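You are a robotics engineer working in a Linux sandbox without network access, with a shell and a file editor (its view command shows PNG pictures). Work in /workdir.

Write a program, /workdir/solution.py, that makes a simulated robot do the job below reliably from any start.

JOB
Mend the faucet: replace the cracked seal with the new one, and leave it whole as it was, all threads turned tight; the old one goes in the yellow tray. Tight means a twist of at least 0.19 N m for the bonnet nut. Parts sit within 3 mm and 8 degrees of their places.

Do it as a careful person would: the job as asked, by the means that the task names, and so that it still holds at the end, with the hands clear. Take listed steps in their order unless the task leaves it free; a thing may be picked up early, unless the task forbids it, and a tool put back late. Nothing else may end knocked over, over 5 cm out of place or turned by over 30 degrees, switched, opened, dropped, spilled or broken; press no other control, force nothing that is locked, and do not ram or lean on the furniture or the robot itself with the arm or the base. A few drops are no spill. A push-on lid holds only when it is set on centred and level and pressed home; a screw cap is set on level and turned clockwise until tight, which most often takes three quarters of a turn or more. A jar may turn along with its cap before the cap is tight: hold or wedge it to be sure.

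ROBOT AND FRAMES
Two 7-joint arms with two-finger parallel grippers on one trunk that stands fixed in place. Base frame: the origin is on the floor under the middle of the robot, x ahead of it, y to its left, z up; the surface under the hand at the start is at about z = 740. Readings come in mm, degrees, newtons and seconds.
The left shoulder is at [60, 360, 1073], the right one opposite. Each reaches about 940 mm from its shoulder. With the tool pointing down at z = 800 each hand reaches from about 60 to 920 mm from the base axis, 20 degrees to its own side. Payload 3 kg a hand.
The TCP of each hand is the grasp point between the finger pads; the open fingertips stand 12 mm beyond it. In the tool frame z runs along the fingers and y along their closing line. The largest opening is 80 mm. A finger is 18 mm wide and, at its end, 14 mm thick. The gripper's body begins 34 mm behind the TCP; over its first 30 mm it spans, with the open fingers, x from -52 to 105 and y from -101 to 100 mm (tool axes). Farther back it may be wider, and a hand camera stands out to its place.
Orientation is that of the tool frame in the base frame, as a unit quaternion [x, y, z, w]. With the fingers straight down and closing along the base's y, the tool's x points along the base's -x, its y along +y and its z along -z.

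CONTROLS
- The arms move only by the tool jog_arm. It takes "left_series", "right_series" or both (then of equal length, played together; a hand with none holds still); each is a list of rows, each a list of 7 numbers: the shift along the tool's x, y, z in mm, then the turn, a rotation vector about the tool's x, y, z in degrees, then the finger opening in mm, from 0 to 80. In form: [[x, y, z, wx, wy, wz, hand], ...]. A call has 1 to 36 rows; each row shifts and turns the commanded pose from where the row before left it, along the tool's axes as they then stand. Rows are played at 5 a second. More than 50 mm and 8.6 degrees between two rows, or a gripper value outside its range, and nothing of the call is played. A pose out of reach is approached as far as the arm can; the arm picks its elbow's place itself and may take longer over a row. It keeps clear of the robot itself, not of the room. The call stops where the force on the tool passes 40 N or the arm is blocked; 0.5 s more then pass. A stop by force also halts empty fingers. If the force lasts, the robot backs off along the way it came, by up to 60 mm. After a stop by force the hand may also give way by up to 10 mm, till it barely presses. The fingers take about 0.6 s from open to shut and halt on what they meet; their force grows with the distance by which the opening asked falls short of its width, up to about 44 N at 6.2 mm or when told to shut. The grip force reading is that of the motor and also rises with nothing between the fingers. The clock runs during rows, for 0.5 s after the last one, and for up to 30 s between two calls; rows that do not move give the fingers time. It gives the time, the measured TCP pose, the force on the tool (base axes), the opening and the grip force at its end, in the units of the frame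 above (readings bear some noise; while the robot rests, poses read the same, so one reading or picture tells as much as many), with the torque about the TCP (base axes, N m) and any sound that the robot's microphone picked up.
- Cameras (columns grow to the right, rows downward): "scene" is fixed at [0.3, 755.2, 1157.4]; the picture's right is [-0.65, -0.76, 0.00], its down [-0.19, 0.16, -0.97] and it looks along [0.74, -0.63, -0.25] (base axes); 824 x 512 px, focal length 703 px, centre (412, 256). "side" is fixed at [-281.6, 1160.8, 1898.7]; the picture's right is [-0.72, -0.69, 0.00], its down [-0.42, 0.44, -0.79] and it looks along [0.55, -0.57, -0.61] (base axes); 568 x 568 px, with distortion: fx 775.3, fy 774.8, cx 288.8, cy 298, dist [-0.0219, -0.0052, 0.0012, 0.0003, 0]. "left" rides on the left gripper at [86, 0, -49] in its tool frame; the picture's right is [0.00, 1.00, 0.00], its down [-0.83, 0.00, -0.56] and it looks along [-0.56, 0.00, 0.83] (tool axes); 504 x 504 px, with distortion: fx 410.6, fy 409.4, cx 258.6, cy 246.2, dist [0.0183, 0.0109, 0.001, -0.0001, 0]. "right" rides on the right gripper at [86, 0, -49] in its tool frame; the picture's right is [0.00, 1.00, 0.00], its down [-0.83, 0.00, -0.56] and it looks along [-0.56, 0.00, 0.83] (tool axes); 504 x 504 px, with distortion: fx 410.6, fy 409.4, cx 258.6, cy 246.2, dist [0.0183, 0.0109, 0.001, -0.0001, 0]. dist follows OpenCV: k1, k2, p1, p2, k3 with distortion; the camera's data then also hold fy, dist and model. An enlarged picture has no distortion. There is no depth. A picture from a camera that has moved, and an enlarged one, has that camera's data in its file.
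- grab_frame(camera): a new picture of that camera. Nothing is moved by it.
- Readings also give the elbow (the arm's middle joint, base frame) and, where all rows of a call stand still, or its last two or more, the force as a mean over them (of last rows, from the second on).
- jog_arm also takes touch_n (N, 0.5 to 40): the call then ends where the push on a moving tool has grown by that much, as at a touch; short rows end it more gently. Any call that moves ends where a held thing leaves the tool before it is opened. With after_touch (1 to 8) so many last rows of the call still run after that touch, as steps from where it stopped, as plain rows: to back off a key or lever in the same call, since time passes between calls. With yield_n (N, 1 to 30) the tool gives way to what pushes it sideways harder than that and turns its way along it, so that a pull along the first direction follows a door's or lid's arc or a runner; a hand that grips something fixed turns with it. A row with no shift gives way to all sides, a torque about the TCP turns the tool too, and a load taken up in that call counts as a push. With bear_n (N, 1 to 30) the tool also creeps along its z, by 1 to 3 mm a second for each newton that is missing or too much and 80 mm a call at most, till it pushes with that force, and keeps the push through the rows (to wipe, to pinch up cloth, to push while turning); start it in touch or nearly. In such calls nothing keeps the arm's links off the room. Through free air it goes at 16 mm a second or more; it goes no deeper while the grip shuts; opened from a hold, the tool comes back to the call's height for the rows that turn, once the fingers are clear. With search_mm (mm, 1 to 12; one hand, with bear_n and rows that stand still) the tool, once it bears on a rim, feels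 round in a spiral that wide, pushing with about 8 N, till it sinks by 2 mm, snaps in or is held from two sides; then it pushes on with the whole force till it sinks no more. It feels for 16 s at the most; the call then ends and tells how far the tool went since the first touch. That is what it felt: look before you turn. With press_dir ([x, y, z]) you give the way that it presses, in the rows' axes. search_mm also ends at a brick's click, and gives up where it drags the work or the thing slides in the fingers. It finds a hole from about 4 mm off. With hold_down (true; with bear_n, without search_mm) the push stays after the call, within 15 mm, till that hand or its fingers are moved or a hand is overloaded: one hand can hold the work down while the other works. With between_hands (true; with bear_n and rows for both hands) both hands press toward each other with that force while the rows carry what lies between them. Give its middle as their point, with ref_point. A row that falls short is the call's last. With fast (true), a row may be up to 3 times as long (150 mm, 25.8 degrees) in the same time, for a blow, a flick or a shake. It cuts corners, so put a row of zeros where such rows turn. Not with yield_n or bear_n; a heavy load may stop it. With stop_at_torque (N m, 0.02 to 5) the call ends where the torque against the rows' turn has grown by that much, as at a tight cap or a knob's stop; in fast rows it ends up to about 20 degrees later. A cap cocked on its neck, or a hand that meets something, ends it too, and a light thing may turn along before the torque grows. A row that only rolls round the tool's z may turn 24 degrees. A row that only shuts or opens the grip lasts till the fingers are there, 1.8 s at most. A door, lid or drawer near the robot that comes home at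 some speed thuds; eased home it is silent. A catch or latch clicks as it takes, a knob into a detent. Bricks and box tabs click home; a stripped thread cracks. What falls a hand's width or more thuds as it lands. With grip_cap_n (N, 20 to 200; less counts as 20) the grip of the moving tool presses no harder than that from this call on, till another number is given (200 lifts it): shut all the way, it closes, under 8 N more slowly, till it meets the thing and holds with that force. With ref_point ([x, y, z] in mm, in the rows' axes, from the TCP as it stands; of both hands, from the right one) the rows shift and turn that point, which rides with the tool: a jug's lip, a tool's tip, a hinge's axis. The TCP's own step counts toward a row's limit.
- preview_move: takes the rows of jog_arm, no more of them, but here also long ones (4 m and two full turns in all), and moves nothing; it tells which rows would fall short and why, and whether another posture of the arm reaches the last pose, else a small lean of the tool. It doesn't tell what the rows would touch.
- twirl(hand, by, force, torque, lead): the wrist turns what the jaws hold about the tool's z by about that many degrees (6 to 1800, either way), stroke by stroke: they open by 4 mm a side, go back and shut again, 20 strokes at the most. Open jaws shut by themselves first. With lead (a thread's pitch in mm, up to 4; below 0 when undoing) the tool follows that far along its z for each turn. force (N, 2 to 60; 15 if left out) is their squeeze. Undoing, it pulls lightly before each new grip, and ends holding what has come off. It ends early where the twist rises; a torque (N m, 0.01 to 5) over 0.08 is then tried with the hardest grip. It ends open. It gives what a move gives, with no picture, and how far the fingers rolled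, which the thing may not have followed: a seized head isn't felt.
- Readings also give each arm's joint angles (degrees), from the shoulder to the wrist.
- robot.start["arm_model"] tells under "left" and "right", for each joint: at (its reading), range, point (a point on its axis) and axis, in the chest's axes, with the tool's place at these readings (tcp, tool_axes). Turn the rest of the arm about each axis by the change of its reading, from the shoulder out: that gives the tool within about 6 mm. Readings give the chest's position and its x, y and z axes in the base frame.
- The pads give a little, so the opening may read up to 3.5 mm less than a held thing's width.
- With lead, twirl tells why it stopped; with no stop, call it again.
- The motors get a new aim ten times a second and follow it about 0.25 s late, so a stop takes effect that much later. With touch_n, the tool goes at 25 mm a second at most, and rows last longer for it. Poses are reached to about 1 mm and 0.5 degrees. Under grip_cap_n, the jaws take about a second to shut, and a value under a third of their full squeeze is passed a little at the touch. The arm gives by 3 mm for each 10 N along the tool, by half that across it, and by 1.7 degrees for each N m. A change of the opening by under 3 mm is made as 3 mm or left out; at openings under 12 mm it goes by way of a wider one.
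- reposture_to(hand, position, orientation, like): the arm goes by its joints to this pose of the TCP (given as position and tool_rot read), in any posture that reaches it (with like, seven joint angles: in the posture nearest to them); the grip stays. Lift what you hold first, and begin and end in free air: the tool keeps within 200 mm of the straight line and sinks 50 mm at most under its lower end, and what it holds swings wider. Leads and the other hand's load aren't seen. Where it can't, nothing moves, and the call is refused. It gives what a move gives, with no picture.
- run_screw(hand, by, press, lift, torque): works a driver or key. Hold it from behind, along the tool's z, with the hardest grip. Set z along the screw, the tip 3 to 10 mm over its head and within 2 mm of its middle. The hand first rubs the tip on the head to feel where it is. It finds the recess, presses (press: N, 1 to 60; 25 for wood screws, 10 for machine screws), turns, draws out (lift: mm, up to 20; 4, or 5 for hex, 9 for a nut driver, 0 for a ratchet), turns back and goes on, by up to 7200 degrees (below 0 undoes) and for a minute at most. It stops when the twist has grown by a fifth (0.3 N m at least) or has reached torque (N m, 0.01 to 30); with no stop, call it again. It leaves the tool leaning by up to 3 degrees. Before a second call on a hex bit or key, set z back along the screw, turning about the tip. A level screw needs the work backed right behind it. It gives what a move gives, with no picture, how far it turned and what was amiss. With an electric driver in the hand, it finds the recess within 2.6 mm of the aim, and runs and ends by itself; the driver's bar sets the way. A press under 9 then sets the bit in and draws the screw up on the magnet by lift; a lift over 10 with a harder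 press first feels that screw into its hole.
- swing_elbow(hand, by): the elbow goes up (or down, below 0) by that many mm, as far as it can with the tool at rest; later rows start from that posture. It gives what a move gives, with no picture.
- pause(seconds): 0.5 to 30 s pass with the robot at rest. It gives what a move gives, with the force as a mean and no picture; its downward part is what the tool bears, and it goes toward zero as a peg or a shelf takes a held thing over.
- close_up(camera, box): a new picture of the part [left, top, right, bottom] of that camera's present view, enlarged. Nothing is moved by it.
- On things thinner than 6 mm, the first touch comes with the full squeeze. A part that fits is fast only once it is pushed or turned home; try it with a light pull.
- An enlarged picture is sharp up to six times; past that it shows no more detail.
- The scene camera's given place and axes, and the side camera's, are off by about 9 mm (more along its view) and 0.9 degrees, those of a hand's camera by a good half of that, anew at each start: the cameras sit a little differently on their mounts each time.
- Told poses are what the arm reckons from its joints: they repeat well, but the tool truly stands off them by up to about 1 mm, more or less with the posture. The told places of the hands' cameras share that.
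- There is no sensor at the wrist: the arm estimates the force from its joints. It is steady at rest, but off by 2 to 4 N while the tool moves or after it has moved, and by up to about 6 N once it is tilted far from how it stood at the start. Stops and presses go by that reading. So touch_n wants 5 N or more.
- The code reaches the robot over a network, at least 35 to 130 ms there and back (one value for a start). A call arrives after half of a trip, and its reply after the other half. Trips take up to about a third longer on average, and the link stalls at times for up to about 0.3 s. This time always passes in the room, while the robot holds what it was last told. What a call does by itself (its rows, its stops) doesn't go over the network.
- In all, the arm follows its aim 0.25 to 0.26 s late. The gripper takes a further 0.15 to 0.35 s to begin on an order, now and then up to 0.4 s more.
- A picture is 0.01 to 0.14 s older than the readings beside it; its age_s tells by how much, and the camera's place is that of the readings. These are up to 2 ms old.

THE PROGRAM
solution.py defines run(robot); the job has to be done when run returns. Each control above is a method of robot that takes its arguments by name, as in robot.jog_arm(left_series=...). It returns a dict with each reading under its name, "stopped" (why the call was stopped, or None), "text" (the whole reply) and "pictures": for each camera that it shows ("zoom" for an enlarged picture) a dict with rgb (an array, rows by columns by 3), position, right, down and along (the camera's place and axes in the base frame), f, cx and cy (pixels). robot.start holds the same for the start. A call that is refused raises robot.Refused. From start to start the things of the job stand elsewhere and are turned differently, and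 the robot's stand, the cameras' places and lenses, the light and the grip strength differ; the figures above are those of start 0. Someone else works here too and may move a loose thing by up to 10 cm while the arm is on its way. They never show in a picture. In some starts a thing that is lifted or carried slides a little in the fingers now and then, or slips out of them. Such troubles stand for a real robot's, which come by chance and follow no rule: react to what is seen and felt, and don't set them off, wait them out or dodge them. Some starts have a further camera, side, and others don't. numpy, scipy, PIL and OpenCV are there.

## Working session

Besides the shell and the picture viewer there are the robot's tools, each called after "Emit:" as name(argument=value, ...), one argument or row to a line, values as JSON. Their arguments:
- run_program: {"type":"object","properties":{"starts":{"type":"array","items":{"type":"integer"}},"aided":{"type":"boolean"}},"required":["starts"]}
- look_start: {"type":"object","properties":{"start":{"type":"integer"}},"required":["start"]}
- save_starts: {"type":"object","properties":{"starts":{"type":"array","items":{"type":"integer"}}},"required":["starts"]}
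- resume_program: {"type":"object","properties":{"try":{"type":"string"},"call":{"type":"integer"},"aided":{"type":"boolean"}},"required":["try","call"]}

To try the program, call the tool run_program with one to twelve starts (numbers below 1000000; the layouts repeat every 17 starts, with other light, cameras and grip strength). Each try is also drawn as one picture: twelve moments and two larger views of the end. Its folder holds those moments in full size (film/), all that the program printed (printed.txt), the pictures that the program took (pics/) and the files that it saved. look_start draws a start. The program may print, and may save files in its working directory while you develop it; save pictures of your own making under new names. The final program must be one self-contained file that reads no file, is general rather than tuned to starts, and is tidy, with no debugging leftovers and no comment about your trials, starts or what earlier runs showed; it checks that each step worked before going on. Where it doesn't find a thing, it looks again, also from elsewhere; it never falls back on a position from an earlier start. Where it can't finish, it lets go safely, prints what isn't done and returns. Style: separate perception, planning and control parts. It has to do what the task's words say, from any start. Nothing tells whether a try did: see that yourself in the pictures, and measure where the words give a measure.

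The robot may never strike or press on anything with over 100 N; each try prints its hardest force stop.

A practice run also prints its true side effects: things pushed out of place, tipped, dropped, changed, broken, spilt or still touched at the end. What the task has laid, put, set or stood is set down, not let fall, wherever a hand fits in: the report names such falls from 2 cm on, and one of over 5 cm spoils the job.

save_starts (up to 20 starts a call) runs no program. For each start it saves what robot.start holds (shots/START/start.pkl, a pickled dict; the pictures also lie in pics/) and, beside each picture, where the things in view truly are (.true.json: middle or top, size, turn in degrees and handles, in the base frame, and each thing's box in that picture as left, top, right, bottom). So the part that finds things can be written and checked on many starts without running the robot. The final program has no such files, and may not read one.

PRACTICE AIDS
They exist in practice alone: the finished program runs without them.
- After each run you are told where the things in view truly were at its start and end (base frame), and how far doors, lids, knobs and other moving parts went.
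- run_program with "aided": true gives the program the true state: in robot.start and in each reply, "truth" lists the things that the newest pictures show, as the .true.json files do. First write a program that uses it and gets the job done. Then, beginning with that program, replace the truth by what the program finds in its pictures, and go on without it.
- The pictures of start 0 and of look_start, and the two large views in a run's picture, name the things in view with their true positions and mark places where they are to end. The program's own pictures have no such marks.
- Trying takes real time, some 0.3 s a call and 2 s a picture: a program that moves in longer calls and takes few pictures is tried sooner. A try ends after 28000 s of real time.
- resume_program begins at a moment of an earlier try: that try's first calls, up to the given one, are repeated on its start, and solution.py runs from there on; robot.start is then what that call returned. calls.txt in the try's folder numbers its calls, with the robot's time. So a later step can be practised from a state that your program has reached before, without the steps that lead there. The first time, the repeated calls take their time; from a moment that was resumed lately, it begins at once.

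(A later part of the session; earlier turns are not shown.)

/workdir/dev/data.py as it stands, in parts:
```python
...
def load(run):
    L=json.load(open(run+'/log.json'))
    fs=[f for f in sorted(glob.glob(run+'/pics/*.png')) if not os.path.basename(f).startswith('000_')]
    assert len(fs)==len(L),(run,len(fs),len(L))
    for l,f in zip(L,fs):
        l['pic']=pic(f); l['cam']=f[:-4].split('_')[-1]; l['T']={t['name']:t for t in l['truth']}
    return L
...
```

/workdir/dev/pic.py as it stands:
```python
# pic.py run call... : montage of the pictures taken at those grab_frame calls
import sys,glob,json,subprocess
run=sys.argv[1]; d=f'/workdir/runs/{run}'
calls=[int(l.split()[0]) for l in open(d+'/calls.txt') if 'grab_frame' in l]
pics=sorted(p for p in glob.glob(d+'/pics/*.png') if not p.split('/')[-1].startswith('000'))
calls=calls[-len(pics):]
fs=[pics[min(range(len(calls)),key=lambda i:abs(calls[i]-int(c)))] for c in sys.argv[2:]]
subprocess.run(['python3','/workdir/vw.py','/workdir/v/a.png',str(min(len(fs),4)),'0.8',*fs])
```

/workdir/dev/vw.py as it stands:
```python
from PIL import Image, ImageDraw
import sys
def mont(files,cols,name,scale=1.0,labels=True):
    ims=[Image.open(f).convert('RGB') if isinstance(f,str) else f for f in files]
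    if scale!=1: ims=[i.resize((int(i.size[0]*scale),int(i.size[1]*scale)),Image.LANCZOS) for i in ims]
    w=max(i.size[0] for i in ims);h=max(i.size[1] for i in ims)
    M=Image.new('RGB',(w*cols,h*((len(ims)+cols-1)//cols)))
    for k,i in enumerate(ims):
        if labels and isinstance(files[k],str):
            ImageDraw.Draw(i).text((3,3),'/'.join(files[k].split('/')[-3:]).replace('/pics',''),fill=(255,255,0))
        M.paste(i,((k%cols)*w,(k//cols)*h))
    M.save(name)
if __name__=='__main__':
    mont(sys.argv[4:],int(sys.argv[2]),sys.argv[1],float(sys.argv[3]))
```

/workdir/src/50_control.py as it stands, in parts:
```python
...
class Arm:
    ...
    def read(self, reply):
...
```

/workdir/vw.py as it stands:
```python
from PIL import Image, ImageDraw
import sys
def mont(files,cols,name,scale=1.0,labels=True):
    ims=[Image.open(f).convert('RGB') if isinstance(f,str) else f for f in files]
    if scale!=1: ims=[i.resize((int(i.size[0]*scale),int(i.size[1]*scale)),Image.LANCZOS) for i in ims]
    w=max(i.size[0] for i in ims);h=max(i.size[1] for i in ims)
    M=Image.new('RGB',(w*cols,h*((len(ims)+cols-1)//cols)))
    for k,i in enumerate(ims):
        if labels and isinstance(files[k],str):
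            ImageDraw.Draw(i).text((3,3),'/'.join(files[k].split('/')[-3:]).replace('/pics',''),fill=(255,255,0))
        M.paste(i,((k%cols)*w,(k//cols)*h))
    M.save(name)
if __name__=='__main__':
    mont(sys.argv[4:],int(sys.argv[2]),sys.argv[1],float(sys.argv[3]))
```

```bash
cd /workdir && grep -n -A32 'INJECT' runs/084_start166/printed.txt | cut -c1-150 | tail -75
```

```text
28:INJECT sleeve (-91.8 165.9 132.1) call 55
29-   55 heard: thud
30-Trying again: the part slipped out of the fingers
31-  63 id sleeve s0.42 (609.2 238.9 766.3) h41 t88.7 E(3.2 1.7 -0.8)
32-  67 id sleeve s0.48 (606.8 239.5 767.9) h88 t90.3 E(0.6 0.4 -0.4) 4s
33-STEP take_off nut c67 t144 cpu46
34-  69 stk nut s0.81 (670.7 69.9 843.7) h75 t0.0 E(0.7 -0.1 0.2) off(-0.5 -0.5 -0.3)
35-  71 feel l (0.0 0.3 35.2)>(-0.3 0.1 0.4) h105 l0 w70.0
36-   72 twirl -1800 dz 4.8 None gap 70.3 74s
37-   74 twirl -696 dz 4.8 None gap 71.2 63s
38-  76 feel l (0.0 0.0 -16.1)>(0.1 -0.1 -0.1) h156 l1 w47.2
39-  77 held nut s0.78 (670.5 70.8 866.1) h162 t0.3 E(0.6 0.8 -0.4) mv(0.2 0.6 -0.1)
40:INJECT nut (0.2 0.6 202.2) call 78
41-Trying again: the part slipped out of the fingers
42-  88 stk nut s0.00 (668.2 69.0 851.0) h87 t2.9 off(-1.4 2.0 7.0)
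43-  90 id nut s0.00 none
44-  94 id nut s0.00 none
45-  98 id nut s0.00 none
46-  100 id nut s0.00 none
47-  102 id nut s0.00 none
48-  104 id nut s0.00 none
49-  106 id nut s0.00 none
50-  108 id nut s0.00 none
51-  110 id nut s0.00 none
52-  112 id nut s0.00 none
53-  114 id nut s0.00 none
54-  116 id nut s0.00 none
55-  118 id nut s0.36 (885.4 294.7 762.8) h148 t89.6 E(1.4 3.2 -3.0) 3s
56-  120 id nut s0.51 (885.5 293.0 764.8) h177 t89.7 E(1.4 1.8 -1.1) 3s
57-STEP take_off cartridge c120 t364 cpu59
58-  122 stk cartridge s0.00 (670.9 73.3 862.0) h59 t4.6 off(2.9 -0.7 -3.0)
59-Trying again: the cartridge is not where it should be
60-  126 stk cartridge s0.00 (668.8 71.6 859.2) h115 t3.6 off(1.2 1.4 -5.8)
61-  126 stk cartridge s0.00 (669.1 71.3 860.4) h90 t3.7 off(0.9 1.1 -4.6)
62-  128 id cartridge s0.00 none
63-  128 id cartridge s0.00 none
64-  132 id cartridge s0.00 none
65-  132 id cartridge s0.00 none
66-  136 id cartridge s0.00 none
67-  136 id cartridge s0.00 none
68-  138 id cartridge s0.00 none
69-  138 id cartridge s0.00 none
70-  140 id cartridge s0.00 none
71-  140 id cartridge s0.00 none
72-  142 id cartridge s0.00 none
```

```bash
cd /workdir && python3 dev/pic.py 084_start166 77 88 120 122 && grep -n -B2 -A70 'STEP put_on cartridge' runs/084_start175/printed.txt | cut -c1-150 | head -130
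```

```text
87-  175 feel l (-0.1 0.2 23.8)>(-0.0 0.6 2.8) h90 l0 w33.8 touch
88-  180 stk new seal s0.81 (670.0 70.2 856.3) h90 t0.8 E(0.0 0.2 0.9) off(0.7 0.0 0.3)
89:STEP put_on cartridge c180 t489 cpu83
90-  182 trk cartridge s0.58 (533.2 344.7 758.0) h20 t89.9 E(0.3 -1.0 0.0)
91-  184 trk cartridge s0.58 (533.0 344.6 758.0) h20 t89.9 E(0.1 -1.0 0.1)
92-  186 feel l (-4.0 11.0 32.7)>(0.0 0.2 0.1) h110 l20 w55.9
93-  188 feel l (-0.1 0.2 -16.3)>(0.1 -0.5 -0.5) h110 l20 w33.8
94-  189 held cartridge s0.81 (533.0 343.9 773.6) h20 t90.5 E(0.1 -0.7 0.4) mv(-0.1 -0.0 0.3)
95-  191 held cartridge s0.71 (420.7 380.2 766.9) h9 t0.3 E(0.5 -0.8 0.4) mv(0.1 -0.0 2.0)
96-  193 held cartridge s0.70 (420.1 380.6 762.5) h9 t0.5 E(0.9 0.4 -2.0) mv(0.6 0.5 -2.3)
97-  195 held cartridge s0.69 (419.7 380.4 766.0) h10 t0.2 E(0.8 0.4 -0.5) mv(0.0 -0.1 1.1)
98-  197 feel l (0.2 0.1 15.3)>(0.0 -0.1 3.4) h110 l70 w33.8 touch
99-  201 trk cartridge s0.57 (419.5 379.3 739.8) h9 t0.4 E(0.5 0.1 0.3)
100-  203 trk cartridge s0.56 (419.1 379.4 739.6) h8 t0.4 E(0.4 0.4 0.1)
101-  205 trk cartridge s0.53 (419.0 379.4 739.8) h13 t0.7 E(0.4 0.4 0.3)
102-  207 feel l (-0.1 -0.2 35.2)>(0.5 0.0 0.0) h13 l0 w56.7
103-  209 feel l (0.0 -0.1 -16.0)>(-0.2 0.0 -0.4) h13 l0 w33.5
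104-  210 held cartridge s0.62 (419.1 379.1 756.1) h11 t0.6 E(-0.2 0.2 0.6) mv(0.9 -0.3 0.7)
105-INJECT cartridge (-22.1 27.3 151.9) call 211
106-   211 heard: thud
107-Trying again: the part slipped out of the fingers
108-  221 stk cartridge s0.00 (669.8 70.0 857.7) h56 t3.2 off(0.5 0.2 -7.3)
109-  223 id cartridge s0.00 none
110-  227 id cartridge s0.00 none
111-  231 id cartridge s0.52 (497.9 281.9 755.5) h155 t86.8 E(0.8 -0.2 -0.6) tilt90
112-  235 id cartridge s0.62 (497.6 281.3 758.8) h61 t91.3 E(0.5 -0.6 -0.0) 4s
113-  239 trk cartridge s0.55 (496.8 282.4 757.3) h64 t89.4 E(-0.2 0.6 -0.4)
114-  241 trk cartridge s0.48 (497.9 281.7 757.5) h64 t90.9 E(0.9 -0.2 -1.0)
115-  243 trk cartridge s0.47 (498.4 281.4 757.7) h65 t92.0 E(1.4 -0.5 -1.4)
116-  245 feel r (-10.2 5.0 32.7)>(0.2 -0.6 0.4) h154 l20 w56.7
117-  247 feel r (0.3 -0.6 -15.6)>(0.6 -0.6 0.6) h154 l20 w33.8
118-  248 held cartridge s0.69 (499.0 281.8 773.9) h64 t90.2 E(1.9 -0.3 -0.3) mv(0.2 0.4 -0.1)
119-  251 held cartridge s0.69 (420.6 80.1 767.5) h173 t0.9 E(0.0 0.1 -1.0) mv(1.3 0.3 2.3)
120-  253 held cartridge s0.68 (420.4 80.5 764.8) h172 t0.5 E(-0.4 0.2 -0.7) mv(0.1 0.4 -0.1)
121-  255 feel r (0.0 0.1 14.7)>(0.2 1.0 4.7) h288 l70 w33.8 touch
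122-  259 trk cartridge s0.59 (419.6 80.4 739.7) h174 t0.3 E(-0.4 0.6 0.2)
123-  263 trk cartridge s0.36 (420.5 79.5 740.0) h170 t0.3 E(0.3 -0.4 0.5)
124-  265 trk cartridge s0.39 (420.5 79.3 740.0) h175 t0.6 E(0.2 -0.5 0.5)
125-  267 feel l (0.4 0.0 35.8)>(-0.1 -0.3 0.1) h175 l0 w57.0
126-  269 feel l (-0.2 -0.4 -15.8)>(0.3 0.2 0.0) h175 l0 w33.5
127-  270 held cartridge s0.67 (420.2 79.0 756.0) h174 t0.6 E(0.5 0.1 0.5) mv(-0.8 -0.6 0.2)
128-  272 held cartridge s0.70 (670.7 69.8 885.8) h89 t0.1 E(0.6 -0.2 0.3) mv(0.6 0.1 -0.1)
129-  275 feel l (0.3 0.2 15.7)>(0.6 -0.1 4.0) h93 l1 w33.5 touch
130-  280 stk cartridge s0.66 (670.7 69.3 864.3) h79 t1.3 E(0.2 -1.4 -0.2) off(-0.2 -0.7 -0.7)
131-Trying again: the cartridge does not sit right
132-  282 stk cartridge s0.64 (670.4 69.2 863.7) h90 t1.7 E(0.4 -1.9 -0.8) off(-0.3 -0.4 -1.3)
133-  284 feel l (-0.1 0.5 34.9)>(0.3 -0.3 0.3) h90 l0 w57.5
134-  286 feel l (0.0 -0.3 -15.6)>(-0.1 -0.8 0.4) h90 l0 w33.5
135-  287 held cartridge s0.70 (670.7 68.7 880.1) h91 t1.9 E(0.6 -2.4 -0.5) mv(0.7 0.1 0.2)
136-  289 held cartridge s0.69 (669.8 69.2 884.7) h91 t0.3 E(-0.0 -1.9 -0.8) mv(-0.6 -0.1 0.2)
137-  292 feel l (0.1 -0.4 16.4)>(0.3 -1.0 3.3) h88 l2 w33.5 touch
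138-  297 stk cartridge s0.66 (670.1 69.4 863.6) h87 t1.5 E(0.2 -1.5 -0.9) off(-0.1 -0.1 -1.4)
139-STEP put_on ring c297 t675 cpu108
140-  299 trk ring s0.60 (578.9 465.9 740.4) h21 t0.2 E(-0.1 -0.1 0.5)
141-  301 trk ring s0.59 (579.3 465.7 740.5) h22 t0.3 E(0.3 -0.2 0.6)
142-  303 feel l (-0.4 0.5 35.1)>(-0.5 0.1 0.2) h90 l0 w57.5
143-  305 feel l (-0.6 0.3 -15.9)>(-0.6 0.0 -0.4) h90 l0 w34.0
144-  306 held ring s0.75 (578.9 465.6 756.4) h20 t0.5 E(-0.1 -0.4 0.5) mv(-0.2 -0.0 0.5)
145-INJECT ring (-82.9 363.1 52.4) call 307
146-Trying again: the part slipped out of the fingers
147-  315 id ring s0.25 (584.0 444.6 740.1) h-5 t0.0 E(1.0 -0.4 0.2)
148-  319 id ring s0.48 (583.9 444.3 740.4) h5 t0.1 E(0.9 -0.7 0.5) 4s
149-  321 trk ring s0.59 (583.7 444.5 740.5) h22 t0.2 E(0.7 -0.5 0.6)
150-  323 trk ring s0.61 (583.6 444.5 740.5) h21 t0.3 E(0.6 -0.4 0.7)
151-  325 feel l (-0.3 0.1 34.6)>(-0.5 -0.2 0.3) h90 l0 w56.7
152-  327 feel l (-0.5 -0.3 -15.6)>(0.0 -0.1 -0.1) h90 l0 w33.8
153-  328 held ring s0.76 (584.1 444.6 756.3) h19 t0.6 E(0.1 -0.3 0.5) mv(-0.0 -0.0 0.2)
154-  330 held ring s0.70 (669.0 69.7 944.5) h19 t1.2 E(0.0 0.6 0.6) mv(-0.1 0.1 0.3)
155-  333 feel l (-0.0 0.0 44.5)>(0.3 -0.9 4.5) h90 l0 w33.8 touch
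156-  338 stk ring s0.79 (669.9 68.4 895.7) h19 t0.4 E(-0.1 -1.5 -0.1) off(-1.0 0.1 -0.7)
157-STEP put_on nut c338 t743 cpu119
158-  340 trk nut s0.72 (626.9 -69.0 739.8) h110 t0.2 E(0.9 -0.1 -0.7)
159-  342 trk nut s0.72 (626.7 -68.8 739.8) h110 t0.3 E(0.7 0.0 -0.7)
```

View /workdir/v/a.png

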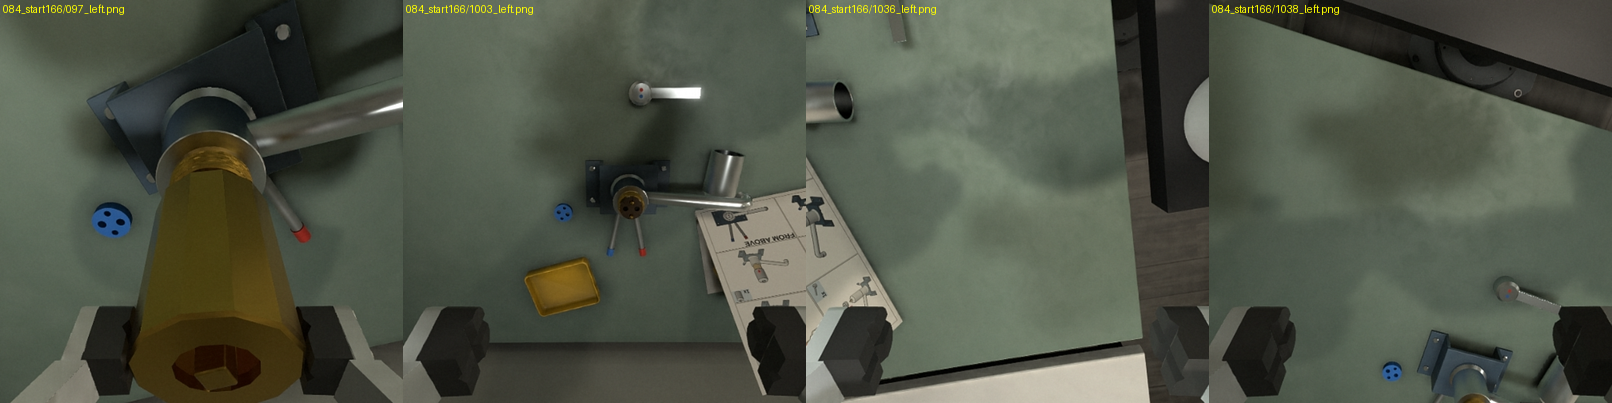

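```bash
cd /workdir && cat dev/pic.py; python3 - <<'EOF'
import json
L=json.load(open('/workdir/runs/084_start166/log.json'))
last=None
for e in L:
    for t in e['truth']:
        if t['name'] in('faucet cartridge','bonnet nut','pressure ring') and 70<e['call']<200: print(e['call'],t['name'],t.get('centre'),t.get('tilt'))
EOF
```

```text
# pic.py run call... : montage of the pictures taken at those grab_frame calls
import sys,glob,json,subprocess
run=sys.argv[1]; d=f'/workdir/runs/{run}'
calls=[int(l.split()[0]) for l in open(d+'/calls.txt') if 'grab_frame' in l]
pics=sorted(p for p in glob.glob(d+'/pics/*.png') if not p.split('/')[-1].startswith('000'))
calls=calls[-len(pics):]
fs=[pics[min(range(len(calls)),key=lambda i:abs(calls[i]-int(c)))] for c in sys.argv[2:]]
subprocess.run(['python3','/workdir/vw.py','/workdir/v/a.png',str(min(len(fs),4)),'0.8',*fs])
77 faucet cartridge [670.0, 70.0, 899.0] 0
77 bonnet nut [670.0, 70.0, 899.0] 0
100 bonnet nut [856.0, 275.0, 766.0] 90
118 faucet cartridge [881.0, 290.0, 764.0] 79
118 bonnet nut [856.0, 275.0, 766.0] 90
120 faucet cartridge [881.0, 290.0, 764.0] 79
120 bonnet nut [856.0, 275.0, 766.0] 90
138 bonnet nut [856.0, 275.0, 766.0] 90
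156 faucet cartridge [881.0, 290.0, 764.0] 79
156 bonnet nut [856.0, 275.0, 766.0] 90
162 faucet cartridge [881.0, 290.0, 764.0] 79
162 bonnet nut [856.0, 275.0, 766.0] 90
```

View /workdir/runs/084_start166/film.png

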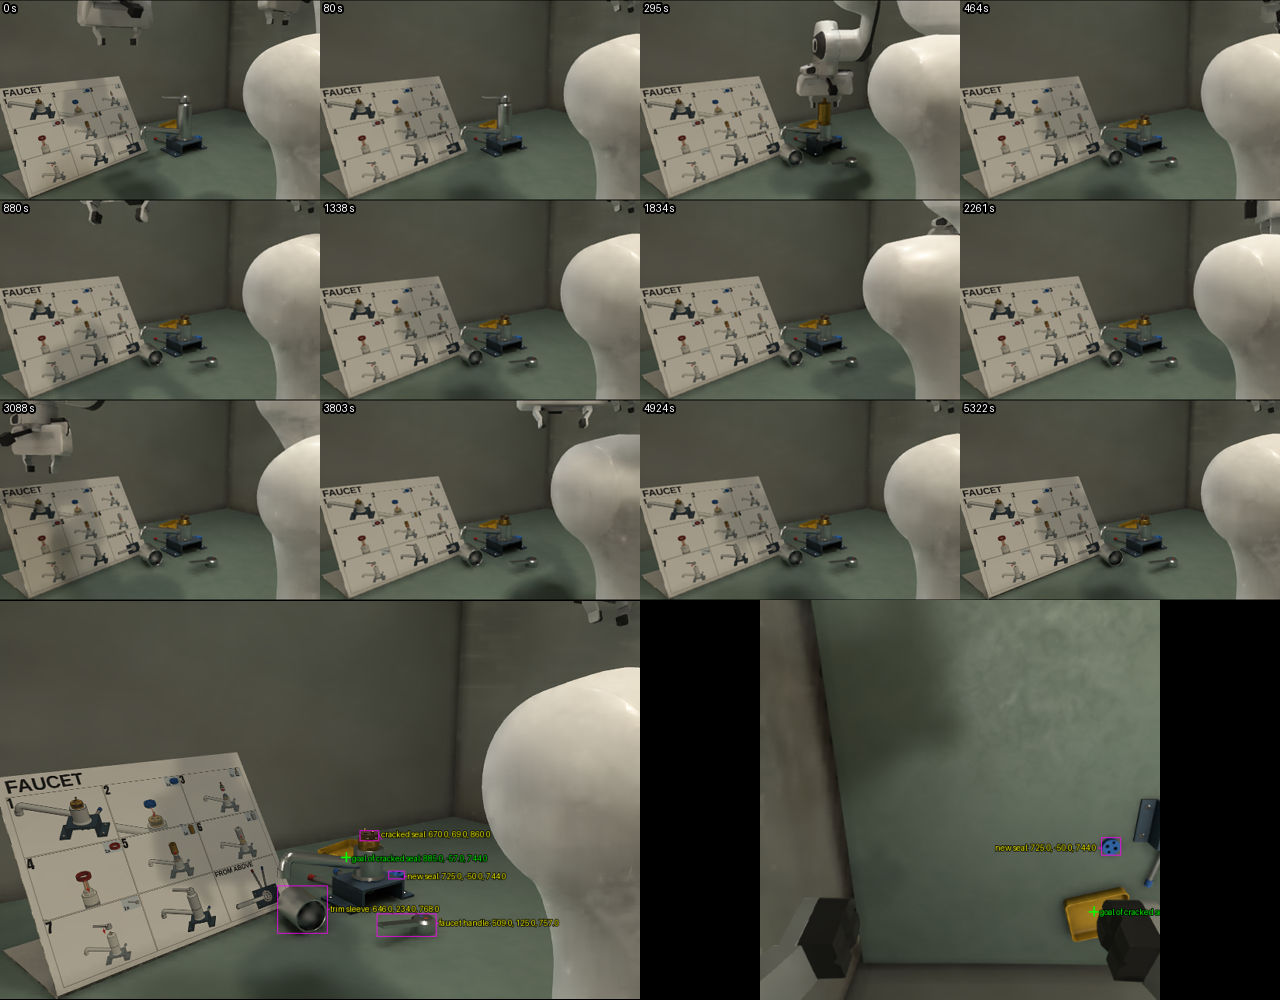

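```bash
cd /workdir && grep -n -A60 'STEP discard' runs/084_start168/printed.txt | cut -c1-150 | head -100; echo; grep -n -A30 'INJECT' runs/084_start165/printed.txt | cut -c1-150 | tail -60
```

```text
57:STEP discard cracked seal c111 t358 cpu71
58-  113 stk cracked seal s0.82 (671.3 119.9 855.9) h90 t0.5 E(0.3 -0.1 0.5) off(-0.1 -0.4 -0.1)
59-  115 feel l (-0.4 -0.0 35.5)>(0.0 -0.2 -0.4) h90 l0 w55.9
60-  117 feel l (-0.3 -0.2 -16.6)>(-0.7 -0.1 -0.1) h90 l0 w33.8
61-  118 held cracked seal s0.81 (671.2 120.0 872.6) h90 t0.3 E(0.2 0.0 0.2) mv(0.7 -0.0 0.3)
62-  121 held cracked seal s0.85 (418.5 344.2 764.7) h90 t0.1 E(0.5 0.2 0.3) mv(-0.3 -0.0 0.0)
63-  123 feel l (0.2 -0.6 14.9)>(-0.4 -0.5 4.9) h90 l0 w33.8 touch
64-  127 trk cracked seal s0.85 (419.7 344.3 740.0) h90 t0.0 E(0.7 0.3 0.6)
65-  131 trk cracked seal s0.74 (419.9 344.9 740.2) h90 t0.1 E(0.9 0.9 0.8)
66-  133 trk cracked seal s0.73 (419.8 344.9 740.2) h90 t0.1 E(0.8 0.9 0.8)
67-  135 feel r (0.3 -0.0 35.1)>(-0.3 -0.2 0.5) h270 l0 w55.9
68-  137 feel r (-0.2 -0.1 -15.2)>(0.1 0.3 -0.1) h270 l0 w32.9
69-  138 held cracked seal s0.77 (420.9 345.3 755.2) h90 t0.3 E(0.9 0.3 -0.2) mv(0.6 0.0 -0.3)
70-INJECT cracked seal (149.0 -183.2 151.4) call 139
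71-   139 heard: thud
72-Trying again: the part slipped out of the fingers
73-  149 id cracked seal s0.05 (810.9 -71.5 757.0) h88 t89.5 E(-3.7 -0.3 -3.9) tilt120 4s
74-  153 id cracked seal s0.01 (829.0 -57.3 756.5) h173 t88.5 E(18.1 9.2 -4.4) tilt120 3s
75-  157 id cracked seal s0.00 (723.6 98.4 756.9) h45 t89.4 E(-82.9 172.4 -4.0) tilt120 3s
76-  159 id cracked seal s0.05 (690.7 246.5 756.9) h48 t88.1 E(-122.3 321.0 -4.0) tilt120 3s
77-  163 id cracked seal s0.00 (814.9 -68.7 756.5) h-147 t84.0 E(0.6 0.9 -4.0) tilt120 4s
78-  167 id cracked seal s0.00 (667.5 233.1 740.1) h-42 t0.0 E(-142.5 304.1 -16.3) tilt120
79-  169 id cracked seal s0.00 none
80-  171 id cracked seal s0.08 (825.9 -72.1 740.0) h-43 t0.0 E(15.9 -1.1 -16.4) tilt120 4s
81-  173 id cracked seal s0.00 (767.6 117.2 756.9) h50 t90.7 E(-45.6 184.8 -4.2) tilt120
82-  175 id cracked seal s0.00 none
83-  177 id cracked seal s0.00 none
84-  179 id cracked seal s0.00 none
85-  181 id cracked seal s0.02 (810.5 -70.1 756.6) h-90 t86.8 E(-4.1 0.7 -4.1) tilt120 4s
86-  183 id cracked seal s0.00 none
87-  187 id cracked seal s0.24 (805.9 -69.5 757.5) h-66 t96.2 E(0.1 3.4 -4.0) tilt120 4s
88-  193 id cracked seal s0.25 (806.0 -75.0 754.7) h71 t91.0 E(0.1 -5.9 -6.4) tilt120 8s
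89-  197 id cracked seal s0.00 none
90-  201 id cracked seal s0.03 (691.9 250.4 740.0) h40 t0.0 E(-118.1 321.4 -16.4) tilt120 5s
91-  203 id cracked seal s0.00 none
92-  205 id cracked seal s0.00 (712.7 170.0 757.0) h-130 t90.0 E(-100.3 237.5 -4.0) tilt120 3s
93-   STOPPED 208 stopped in row 16 (right hand): the arm was blocked (forearm on something outside); the commanded pose is now the measured one
94-Trying again: the right arm met something on its way
95-  214 id cracked seal s0.05 (811.1 -69.9 757.0) h-94 t92.1 E(-3.5 1.5 -4.2) tilt120 4s
96-  218 id cracked seal s0.00 none
97-  222 id cracked seal s0.01 (731.1 82.4 756.7) h13 t89.3 E(-74.4 154.4 -4.2) tilt120
98-  224 id cracked seal s0.00 none 3s
99-  228 id cracked seal s0.03 (817.9 -69.3 756.4) h112 t84.7 E(3.6 0.1 -4.1) tilt120 4s
100-  232 id cracked seal s0.00 none 3s
101-  234 id cracked seal s0.01 (808.8 -73.3 756.8) h-75 t91.7 E(3.1 -0.9 -4.3) tilt120 3s
102-  236 id cracked seal s0.08 (827.3 -72.0 740.0) h46 t0.0 E(17.3 -1.0 -16.4) tilt120 3s
103-  238 id cracked seal s0.00 none
104-  240 id cracked seal s0.00 none
105-  242 id cracked seal s0.00 none
106-  244 id cracked seal s0.00 none
107-  246 id cracked seal s0.04 (803.1 -70.8 756.6) h94 t86.6 E(-2.3 0.7 -4.1) tilt120 3s
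108-  248 id cracked seal s0.00 (804.3 133.9 757.0) h-105 t90.0 E(-6.9 200.4 -4.0) tilt120
109-  252 id cracked seal s0.23 (814.0 -67.0 756.8) h-159 t86.9 E(-0.0 1.9 -4.0) tilt120 3s
110-  258 id cracked seal s0.26 (806.2 -76.0 754.0) h-119 t92.0 E(0.3 -7.2 -7.1) tilt120 7s
111-  262 id cracked seal s0.00 none
112-  266 id cracked seal s0.00 none
113-  268 id cracked seal s0.00 none
114-  270 id cracked seal s0.00 (720.3 179.5 757.0) h-97 t90.0 E(-90.3 245.9 -4.0) tilt120
115-  274 id cracked seal s0.00 none
116-  278 id cracked seal s0.00 none
117-  280 id cracked seal s0.00 none

35-  71 feel l (-0.6 -0.7 35.1)>(0.5 0.5 -0.2) h105 l0 w70.2
36-   72 twirl -1800 dz 3.2 None gap 70.2 64s
37-   74 twirl -1128 dz 3.2 None gap 71.4 67s
38-   76 twirl -336 dz 5.0 it has come off its thread and is still held gap 47.1 20s
39-  78 feel l (0.0 0.0 -16.1)>(0.5 0.2 0.8) h265 l1 w47.1
40-  79 held nut s0.74 (721.3 20.2 872.0) h-89 t0.2 E(1.2 0.1 0.5) mv(0.8 0.1 -0.7)
41-  82 held nut s0.74 (600.6 250.3 765.2) h-89 t0.2 E(0.5 0.2 0.7) mv(0.3 0.0 0.3)
42-  84 feel l (0.4 0.4 15.4)>(0.2 -0.3 5.4) h265 l0 w47.1 touch
43-  88 trk nut s0.76 (600.0 250.3 740.1) h-89 t0.1 E(1.0 0.3 -0.4)
44-STEP take_off cartridge c88 t332 cpu51
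45-  90 stk cartridge s0.74 (721.0 19.9 865.8) h93 t0.1 E(1.0 -0.2 1.3) off(-0.1 0.2 0.8)
46-  92 feel l (0.1 0.7 34.9)>(-0.0 0.4 -0.3) h93 l0 w57.3
47-  94 feel l (-0.0 0.4 -16.3)>(0.1 0.6 -0.4) h93 l0 w33.9
48-  95 held cartridge s0.81 (721.2 20.0 881.8) h91 t0.7 E(0.6 0.0 0.2) mv(0.1 -0.0 0.1)
49-  97 held cartridge s0.79 (480.6 -49.4 765.1) h91 t0.2 E(0.6 0.4 0.6) mv(0.6 0.0 0.2)
--
57:INJECT cracked seal (-78.1 -174.5 80.1) call 112
58-   112 heard: thud
59-Trying again: the part slipped out of the fingers
60-  120 id cracked seal s0.61 (643.1 -156.9 740.0) h-41 t0.0 E(3.1 -1.9 -3.4) 5s
61-  124 id cracked seal s0.78 (640.9 -155.4 744.4) h-42 t0.0 E(0.9 -0.4 1.0) 8s
62-  126 trk tray s0.37 (641.3 -155.3 740.2) h-7 t0.2 E(-0.7 0.7 0.2)
63-  126 trk cracked seal s0.80 (641.1 -155.3 744.4) h138 t0.1 E(1.1 -0.3 1.0)
64-STEP put_on new seal c126 t405 cpu71
65-  130 trk new seal s0.82 (772.5 -174.6 740.4) h-91 t0.1 E(-0.5 2.4 1.0)
66-  132 trk new seal s0.82 (772.5 -175.0 740.4) h-91 t0.1 E(-0.5 2.0 1.0)
67-  134 feel r (0.0 -0.1 35.9)>(0.4 -0.2 -0.1) h90 l0 w56.1
68-  136 feel r (0.3 -0.2 -16.1)>(0.1 -0.5 0.2) h90 l0 w32.7
69-  137 held new seal s0.78 (772.8 -175.2 756.5) h-91 t0.4 E(-0.2 1.7 0.1) mv(0.6 0.0 -0.1)
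70:INJECT new seal (-128.7 -192.4 53.0) call 138
71-Trying again: the part slipped out of the fingers
72-  148 id new seal s0.12 (601.8 -171.7 756.6) h-126 t89.8 E(-1.0 3.0 8.7) tilt0 5s
73-  152 id new seal s0.48 (600.1 -172.2 744.4) h-115 t0.1 E(1.1 -0.2 1.0) 11s
74-  154 trk cracked seal s0.69 (640.5 -155.1 744.0) h138 t0.1 E(0.5 -0.1 0.6)
75-  156 trk cracked seal s0.66 (640.5 -155.4 744.1) h138 t0.1 E(0.5 -0.4 0.7)
76-  158 feel l (-0.3 -0.4 35.1)>(-0.3 -0.3 -0.2) h60 l0 w56.1
77-  160 feel l (-0.4 -0.4 -16.3)>(-0.0 -0.2 -0.7) h60 l0 w32.4
78-  161 held cracked seal s0.77 (641.0 -155.5 759.8) h139 t0.3 E(1.0 -0.5 0.4) mv(0.2 -0.1 0.2)
79-  163 held cracked seal s0.72 (449.2 250.6 763.2) h139 t0.1 E(0.2 -0.4 -0.2) mv(0.0 -0.0 -0.3)
80-  165 feel l (-0.4 -0.1 15.0)>(0.1 -0.2 5.0) h60 l0 w32.4 touch
81-  169 trk cracked seal s0.86 (450.4 250.2 739.9) h139 t0.0 E(0.4 0.2 0.5)
82-  171 trk new seal s0.50 (600.0 -171.7 744.3) h65 t0.1 E(1.0 0.3 0.9)
83-  173 trk new seal s0.49 (599.8 -171.5 744.2) h65 t0.2 E(0.8 0.5 0.8)
84-  175 feel l (-0.3 0.1 34.9)>(-0.9 0.1 0.1) h45 l0 w80.1
85-  176 feel l (-0.9 0.1 10.1)>(0.2 -0.6 6.8) h45 l0 w80.1 touch
86-  189 trk new seal s0.55 (625.0 -147.7 744.3) h65 t0.2 E(1.0 0.3 0.9)
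87-  191 trk new seal s0.53 (624.8 -147.7 744.2) h65 t0.2 E(0.8 0.4 0.8)
88-  193 trk new seal s0.58 (624.7 -147.8 744.1) h65 t0.3 E(0.7 0.2 0.7)
89-Trying again: the new seal offers no steady grasp
90-  195 trk new seal s0.52 (625.0 -147.8 744.2) h65 t0.3 E(1.0 0.3 0.8)
91-  197 trk new seal s0.51 (624.9 -147.7 744.2) h65 t0.4 E(0.9 0.3 0.8)
92-  199 feel l (0.1 -0.4 34.9)>(0.2 0.3 19.4) h90 l0 w45.0 touch
93-Trying again: the fingers touched something on their way to the new seal
94-  201 trk new seal s0.54 (626.0 -148.0 744.2) h65 t0.4 E(1.9 0.0 0.8)
95-  203 trk new seal s0.52 (625.2 -148.0 744.0) h65 t0.4 E(1.2 -0.0 0.6)
96-  205 trk new seal s0.59 (625.3 -147.9 744.0) h65 t0.4 E(1.3 0.1 0.6)
97-  207 feel l (-0.3 -0.2 35.5)>(0.1 -0.3 19.7) h65 l0 w45.0 touch
98-Trying again: the fingers touched something on their way to the new seal
99-  209 trk new seal s0.53 (626.6 -148.6 744.1) h65 t0.4 E(1.6 -0.6 0.7)
100-  211 trk new seal s0.53 (625.9 -148.5 743.9) h65 t0.4 E(0.9 -0.5 0.5)
```

```bash
cd /workdir && python3 - <<'EOF'
import glob,re
n=0;tot=0
for d in sorted(glob.glob('runs/0[5-8]*')):
    try: t=open(d+'/printed.txt').read().split('\n')
    except: continue
    if any('INJECT' in l for l in t) or not any(l.startswith('STEP survey') for l in t): continue
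    tot+=1; step=''; out=[]
    for i,l in enumerate(t):
        if l.startswith('STEP'): step=re.sub(r' c\d+ t.*','',l[5:])
        if l.startswith('Trying') or l.startswith('Stopped'): out.append(f"{step}: {l.split(': ',1)[1][:42]}")
    if out: print(d[5:], 'OK' if any('mended' in l for l in t) else 'FAIL', ' | '.join(out[:5]))
print(tot)
EOF
```

```text
054_start5 OK take_off nut: the nut does not come away | put_on new seal: the new seal is not where it should be | put_on nut: the part slipped out of the fingers | put_on handle: the part slipped out of the fingers
054_start8 FAIL discard cracked seal: the part slipped out of the fingers | discard cracked seal: neither hand can get at the cracked seal | discard cracked seal: neither hand can get at the cracked seal | discard cracked seal: neither hand can get at the cracked seal | discard cracked seal: neither hand can get at the cracked seal
054_start9 OK put_on sleeve: the sleeve is not where it should be
055_start4 FAIL take_off handle: probe over. Not done: take off the handle,
058_start10 FAIL take_off handle: the part slipped out of the fingers | take_off handle: the arm fell short of its goal | put_on handle: neither hand can get at the handle | put_on handle: the arm fell short of its goal | put_on handle: the arm fell short of its goal
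058_start11 OK take_off nut: the nut does not come away
066_start1018 OK put_on nut: the nut is not where it should be
066_start1035 OK put_on new seal: the new seal is not in the fingers as it s
066_start18 FAIL take_off handle: the part slipped out of the fingers | put_on new seal: neither hand can get at the new seal | put_on new seal: the new seal is not where it should be | put_on new seal: the new seal is not where it should be | put_on new seal: the new seal is not where it should be
066_start35 OK put_on handle: the part slipped out of the fingers
067_start103 OK discard cracked seal: the part slipped out of the fingers | put_on sleeve: the sleeve is not where it should be
067_start104 OK put_on handle: the part slipped out of the fingers
067_start105 OK take_off nut: the part slipped out of the fingers | put_on sleeve: the part slipped out of the fingers
067_start106 FAIL put_on nut: the part slipped out of the fingers | put_on nut: the arm fell short of its goal | put_on nut: it found no way there; nothing moved | put_on nut: it found no way there; nothing moved | put_on nut: it found no way there; nothing moved
067_start108 OK put_on new seal: the part slipped out of the fingers | put_on cartridge: the arm fell short of its goal
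067_start109 OK take_off nut: the part slipped out of the fingers | discard cracked seal: the part slipped out of the fingers | put_on new seal: the part slipped out of the fingers | put_on nut: the nut does not go in | put_on nut: there is no place for the nut
067_start111 OK take_off sleeve: the part slipped out of the fingers | put_on new seal: the new seal does not go in | put_on new seal: the new seal is not where it should be | put_on new seal: the new seal does not go in | put_on sleeve: the part slipped out of the fingers
074_start120 OK put_on new seal: the new seal offers no steady grasp
074_start121 FAIL take_off nut: the part slipped out of the fingers | put_on nut: neither hand can get at the nut | put_on nut: neither hand can get at the nut | put_on nut: neither hand can get at the nut | put_on nut: neither hand can get at the nut
074_start123 OK take_off nut: the part slipped out of the fingers | put_on new seal: the new seal is not in the fingers as it s | put_on new seal: the new seal is not in the fingers as it s | put_on new seal: the new seal is not in the fingers as it s | put_on new seal: the new seal is not where it should be
074_start124 OK take_off nut: the nut is not where it should be | discard cracked seal: the part slipped out of the fingers | discard cracked seal: the cracked seal is not where it should be
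074_start125 OK discard cracked seal: the cracked seal is not where it should be | put_on nut: the nut does not sit right
074_start126 FAIL survey : the leaflet is nowhere to be seen | survey : the leaflet is nowhere to be seen | survey : the leaflet is nowhere to be seen | survey : the leaflet is nowhere to be seen | survey : the leaflet is nowhere to be seen
074_start129 OK take_off sleeve: the part slipped out of the fingers
075_start126 OK put_on new seal: the new seal is not where it should be
075_start132 OK discard cracked seal: the cracked seal is not where it should be
075_start134 OK put_on new seal: the new seal does not go in | put_on new seal: the new seal is not where it should be | put_on new seal: the new seal is not in the fingers as it s | put_on new seal: the new seal does not go in | put_on cartridge: the cartridge does not go in
075_start135 OK take_off nut: the nut does not come away
075_start136 OK take_off nut: the nut does not come away | put_on new seal: the fingers did not close on the new seal | put_on new seal: the fingers did not close on the new seal | put_on new seal: the new seal is not where it should be
075_start138 OK put_on new seal: the new seal is not in the fingers as it s
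075_start139 FAIL put_on nut: the part slipped out of the fingers | put_on nut: the part slipped out of the fingers | put_on nut: the arm fell short of its goal | put_on nut: the left hand does not get clear of the ta | put_on nut: the left hand does not get clear of the ta
078_start143 OK put_on sleeve: the part slipped out of the fingers | put_on sleeve: the arm fell short of its goal | put_on sleeve: the left arm met something on its way
078_start144 OK put_on new seal: the new seal is not where it should be
078_start145 OK put_on cartridge: the cartridge does not go in
078_start147 OK put_on new seal: the new seal is not in the fingers as it s
078_start152 OK put_on handle: the part slipped out of the fingers | put_on handle: the part slipped out of the fingers | put_on handle: the handle offers no steady grasp | put_on handle: the part slipped out of the fingers
082_start153 OK put_on new seal: the new seal is not in the fingers as it s
082_start154 OK put_on new seal: the new seal is not where it should be
082_start155 FAIL take_off handle: the part slipped out of the fingers | put_on new seal: the new seal is not in the fingers as it s | put_on handle: the fingers touched something on their way | put_on handle: the handle is not where it should be | put_on handle: the handle offers no steady grasp
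082_start158 FAIL discard cracked seal: the part slipped out of the fingers | put_on new seal: the part slipped out of the fingers | put_on new seal: the new seal is not in the fingers as it s | put_on new seal: the new seal offers no steady grasp | put_on new seal: the new seal is not in the fingers as it s
082_start161 OK put_on new seal: the new seal is not in the fingers as it s
082_start162 OK put_on new seal: the new seal is not in the fingers as it s
76
```

```bash
cd /workdir && for r in 078_start147 082_start153 082_start161 082_start162 075_start138; do echo == $r; grep -B7 -A6 'not in the fingers' runs/$r/printed.txt | cut -c1-130 | head -16; done
```

```text
== 078_start147
  122 trk new seal s0.79 (501.0 -29.8 740.1) h57 t0.1 E(0.0 1.2 0.7)
  124 feel l (0.2 0.3 34.7)>(0.4 -0.0 0.1) h57 l0 w55.7
  126 feel l (0.3 -0.0 -15.9)>(0.4 0.2 -0.2) h57 l0 w33.1
  127 held new seal s0.81 (501.2 -29.7 755.7) h57 t0.2 E(0.2 1.3 0.3) mv(0.2 -0.1 -0.1)
  129 held new seal s0.77 (721.1 121.2 884.1) h90 t0.4 E(0.1 1.2 -0.3) mv(0.4 0.0 0.3)
  132 feel l (0.1 -0.1 23.4)>(-0.1 -0.4 11.5) h90 l0 w34.1 touch
  134 held new seal s0.37 (720.7 121.4 880.9) h92 t3.4 E(-0.6 0.4 -2.5) tilt8 mv(-0.6 -0.1 0.7)
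Trying again: the new seal is not in the fingers as it should be
  136 held new seal s0.42 (721.2 121.4 880.3) h88 t3.8 E(-0.1 0.4 -3.1) tilt8 mv(-0.1 -0.1 0.1)
  138 feel l (0.2 -0.1 31.1)>(-0.1 -0.0 0.8) h90 l0 w33.8
  143 id new seal s0.47 (570.9 -10.7 740.0) h-88 t0.0 E(0.9 0.3 0.6) 5s
  147 id new seal s0.58 (570.2 -10.3 740.6) h-91 t0.0 E(0.2 0.7 1.2) 10s
  149 trk new seal s0.79 (570.1 -10.0 740.2) h89 t0.0 E(0.1 1.0 0.8)
  151 trk new seal s0.77 (570.2 -10.4 740.2) h89 t0.0 E(0.2 0.6 0.8)
== 082_start153
  180 trk new seal s0.81 (419.9 369.7 739.8) h4 t0.1 E(-0.1 -0.3 0.4)
  182 feel l (0.5 0.1 34.6)>(0.3 0.6 -0.1) h4 l0 w55.9
  184 feel l (0.4 0.7 -16.1)>(-0.2 0.5 0.2) h4 l0 w33.1
  185 held new seal s0.80 (419.3 370.2 756.0) h4 t0.1 E(-0.7 0.2 -0.4) mv(-0.1 0.6 -0.1)
  187 held new seal s0.73 (669.7 69.4 882.8) h94 t0.3 E(-0.3 0.4 0.4) mv(0.5 -0.0 -0.3)
  190 feel l (0.1 0.5 23.6)>(-0.3 -0.4 11.3) h86 l0 w33.8 touch
  192 held new seal s0.34 (670.4 69.1 880.9) h91 t5.1 E(-0.6 -0.5 -2.5) tilt10 mv(-0.3 -0.3 0.1)
Trying again: the new seal is not in the fingers as it should be
  194 held new seal s0.30 (670.0 69.6 876.3) h93 t1.3 E(-0.9 -0.5 -7.1) tilt10 mv(-0.7 0.2 -4.2)
  196 feel l (-0.1 -0.1 30.7)>(-0.8 -0.0 1.2) h86 l0 w33.0 touch
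  201 id new seal s0.48 (419.3 369.6 740.0) h-85 t0.0 E(-0.7 -0.4 0.6) 5s
  205 id new seal s0.56 (419.3 369.6 740.1) h94 t0.0 E(-0.7 -0.4 0.7) 11s
  207 trk new seal s0.81 (418.7 369.5 740.0) h95 t0.0 E(-1.3 -0.5 0.6)
  209 trk new seal s0.82 (418.9 369.8 739.8) h94 t0.1 E(-1.1 -0.2 0.4)
== 082_start161
  143 trk new seal s0.84 (689.9 -61.3 740.6) h-75 t0.1 E(-0.1 -0.3 1.2)
  145 feel l (0.4 -0.6 35.6)>(0.1 -0.3 -0.2) h105 l0 w55.7
  147 feel l (0.2 -0.4 -16.1)>(0.1 -0.4 -0.4) h105 l0 w33.1
  148 held new seal s0.81 (690.3 -61.4 755.7) h-75 t0.1 E(0.3 -0.4 0.3) mv(0.4 0.1 -0.7)
  150 held new seal s0.79 (719.9 69.1 884.6) h-90 t0.3 E(-0.1 -0.9 0.2) mv(0.1 0.0 0.1)
  153 feel l (0.3 -0.7 24.0)>(0.4 -0.4 15.8) h90 l0 w33.6 touch
  155 held new seal s0.43 (720.1 69.1 882.2) h-95 t4.0 E(0.4 -0.7 -1.2) mv(-0.2 -0.2 1.5)
Trying again: the new seal is not in the fingers as it should be
  157 held new seal s0.51 (720.2 69.0 882.6) h-90 t2.9 E(0.4 -0.8 0.2) tilt6 mv(-0.0 -0.1 2.0)
  159 feel l (-0.1 0.2 32.3)>(0.6 0.4 1.4) h90 l3 w33.4
  164 id new seal s0.54 (420.0 26.4 740.0) h-87 t0.0 E(1.0 -0.6 0.6) 6s
  168 id new seal s0.72 (419.6 26.7 740.4) h-90 t0.0 E(0.6 -0.3 1.0) 12s
  170 trk new seal s0.82 (419.2 27.4 740.1) h-91 t0.0 E(0.2 0.4 0.7)
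  172 trk new seal s0.80 (419.6 26.9 740.2) h-91 t0.1 E(0.6 -0.1 0.8)
== 082_start162
  185 held new seal s0.46 (670.6 19.1 884.2) h94 t0.8 E(0.5 -0.9 -2.2) tilt6 mv(-0.1 -0.0 0.2)
  188 feel l (-0.1 0.0 24.7)>(0.2 0.0 15.5) h81 l5 w32.6 touch
  190 held new seal s0.46 (670.0 18.4 876.6) h95 t3.8 E(-0.7 -1.6 -6.8) tilt8 mv(0.3 -0.0 -3.8)
  192 held new seal s0.48 (670.3 18.5 884.1) h88 t2.1 E(0.3 -1.4 -7.3) tilt6 mv(-0.4 -0.0 0.1)
  195 feel l (-0.1 0.2 24.4)>(-0.3 0.0 11.4) h78 l4 w32.6 touch
  197 held new seal s0.47 (671.1 18.7 879.3) h90 t1.9 E(0.1 -2.5 -10.1) mv(0.3 0.1 -0.4)
  199 held new seal s0.44 (671.0 18.4 884.5) h90 t2.8 E(0.8 -3.5 -9.9) mv(0.3 -0.1 0.0)
Trying again: the new seal is not in the fingers as it should be
  201 held new seal s0.44 (671.4 18.6 884.7) h91 t2.0 E(1.2 -3.4 -9.7) mv(0.6 -0.1 0.4)
  203 feel l (-0.0 -0.0 33.0)>(0.6 0.1 1.5) h78 l2 w28.9 touch
  208 id new seal s0.45 (415.2 342.1 740.0) h80 t0.0 E(0.2 0.1 0.6) 5s
  212 id new seal s0.60 (415.1 341.9 740.2) h-100 t0.0 E(0.1 -0.1 0.8) 11s
  214 trk new seal s0.80 (414.9 341.4 740.1) h79 t0.1 E(-0.1 -0.6 0.7)
  216 trk new seal s0.80 (414.6 341.3 740.1) h79 t0.1 E(-0.4 -0.7 0.7)
== 075_start138
  122 trk new seal s0.75 (646.2 -19.8 740.4) h-144 t0.1 E(0.2 0.2 1.0)
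  124 feel l (-0.2 0.2 35.1)>(0.5 -0.5 -0.2) h36 l0 w55.6
  126 feel l (0.6 -0.4 -16.2)>(0.6 0.7 0.2) h36 l0 w33.0
  127 held new seal s0.76 (646.7 -19.1 756.7) h-144 t0.8 E(0.7 0.8 0.3) mv(0.4 -0.5 -0.1)
  129 held new seal s0.76 (721.2 120.5 884.1) h-90 t0.2 E(0.2 1.5 0.7) mv(0.4 -0.0 0.2)
  132 feel l (0.5 0.2 24.4)>(-0.2 -1.0 15.8) h90 l1 w33.0 touch
  134 held new seal s0.43 (720.1 121.1 881.1) h-95 t5.7 E(-0.9 -0.3 -1.3) tilt10 mv(-1.0 0.4 0.9)
Trying again: the new seal is not in the fingers as it should be
  136 held new seal s0.41 (721.3 121.0 880.8) h-93 t4.5 E(0.1 0.7 -1.6) tilt10 mv(0.3 0.3 0.8)
  138 feel l (0.0 0.2 32.0)>(0.1 -0.2 2.1) h90 l1 w29.4 touch
  143 id new seal s0.42 (575.9 -14.2 740.0) h-85 t0.0 E(0.9 -0.2 0.6) 5s
  147 id new seal s0.51 (575.1 -13.8 740.5) h-88 t0.1 E(0.1 0.2 1.1) 12s
  149 trk new seal s0.75 (575.2 -13.7 740.3) h-88 t0.1 E(0.2 0.3 0.9)
  151 trk new seal s0.75 (575.5 -13.7 740.2) h-88 t0.1 E(0.5 0.2 0.8)
```

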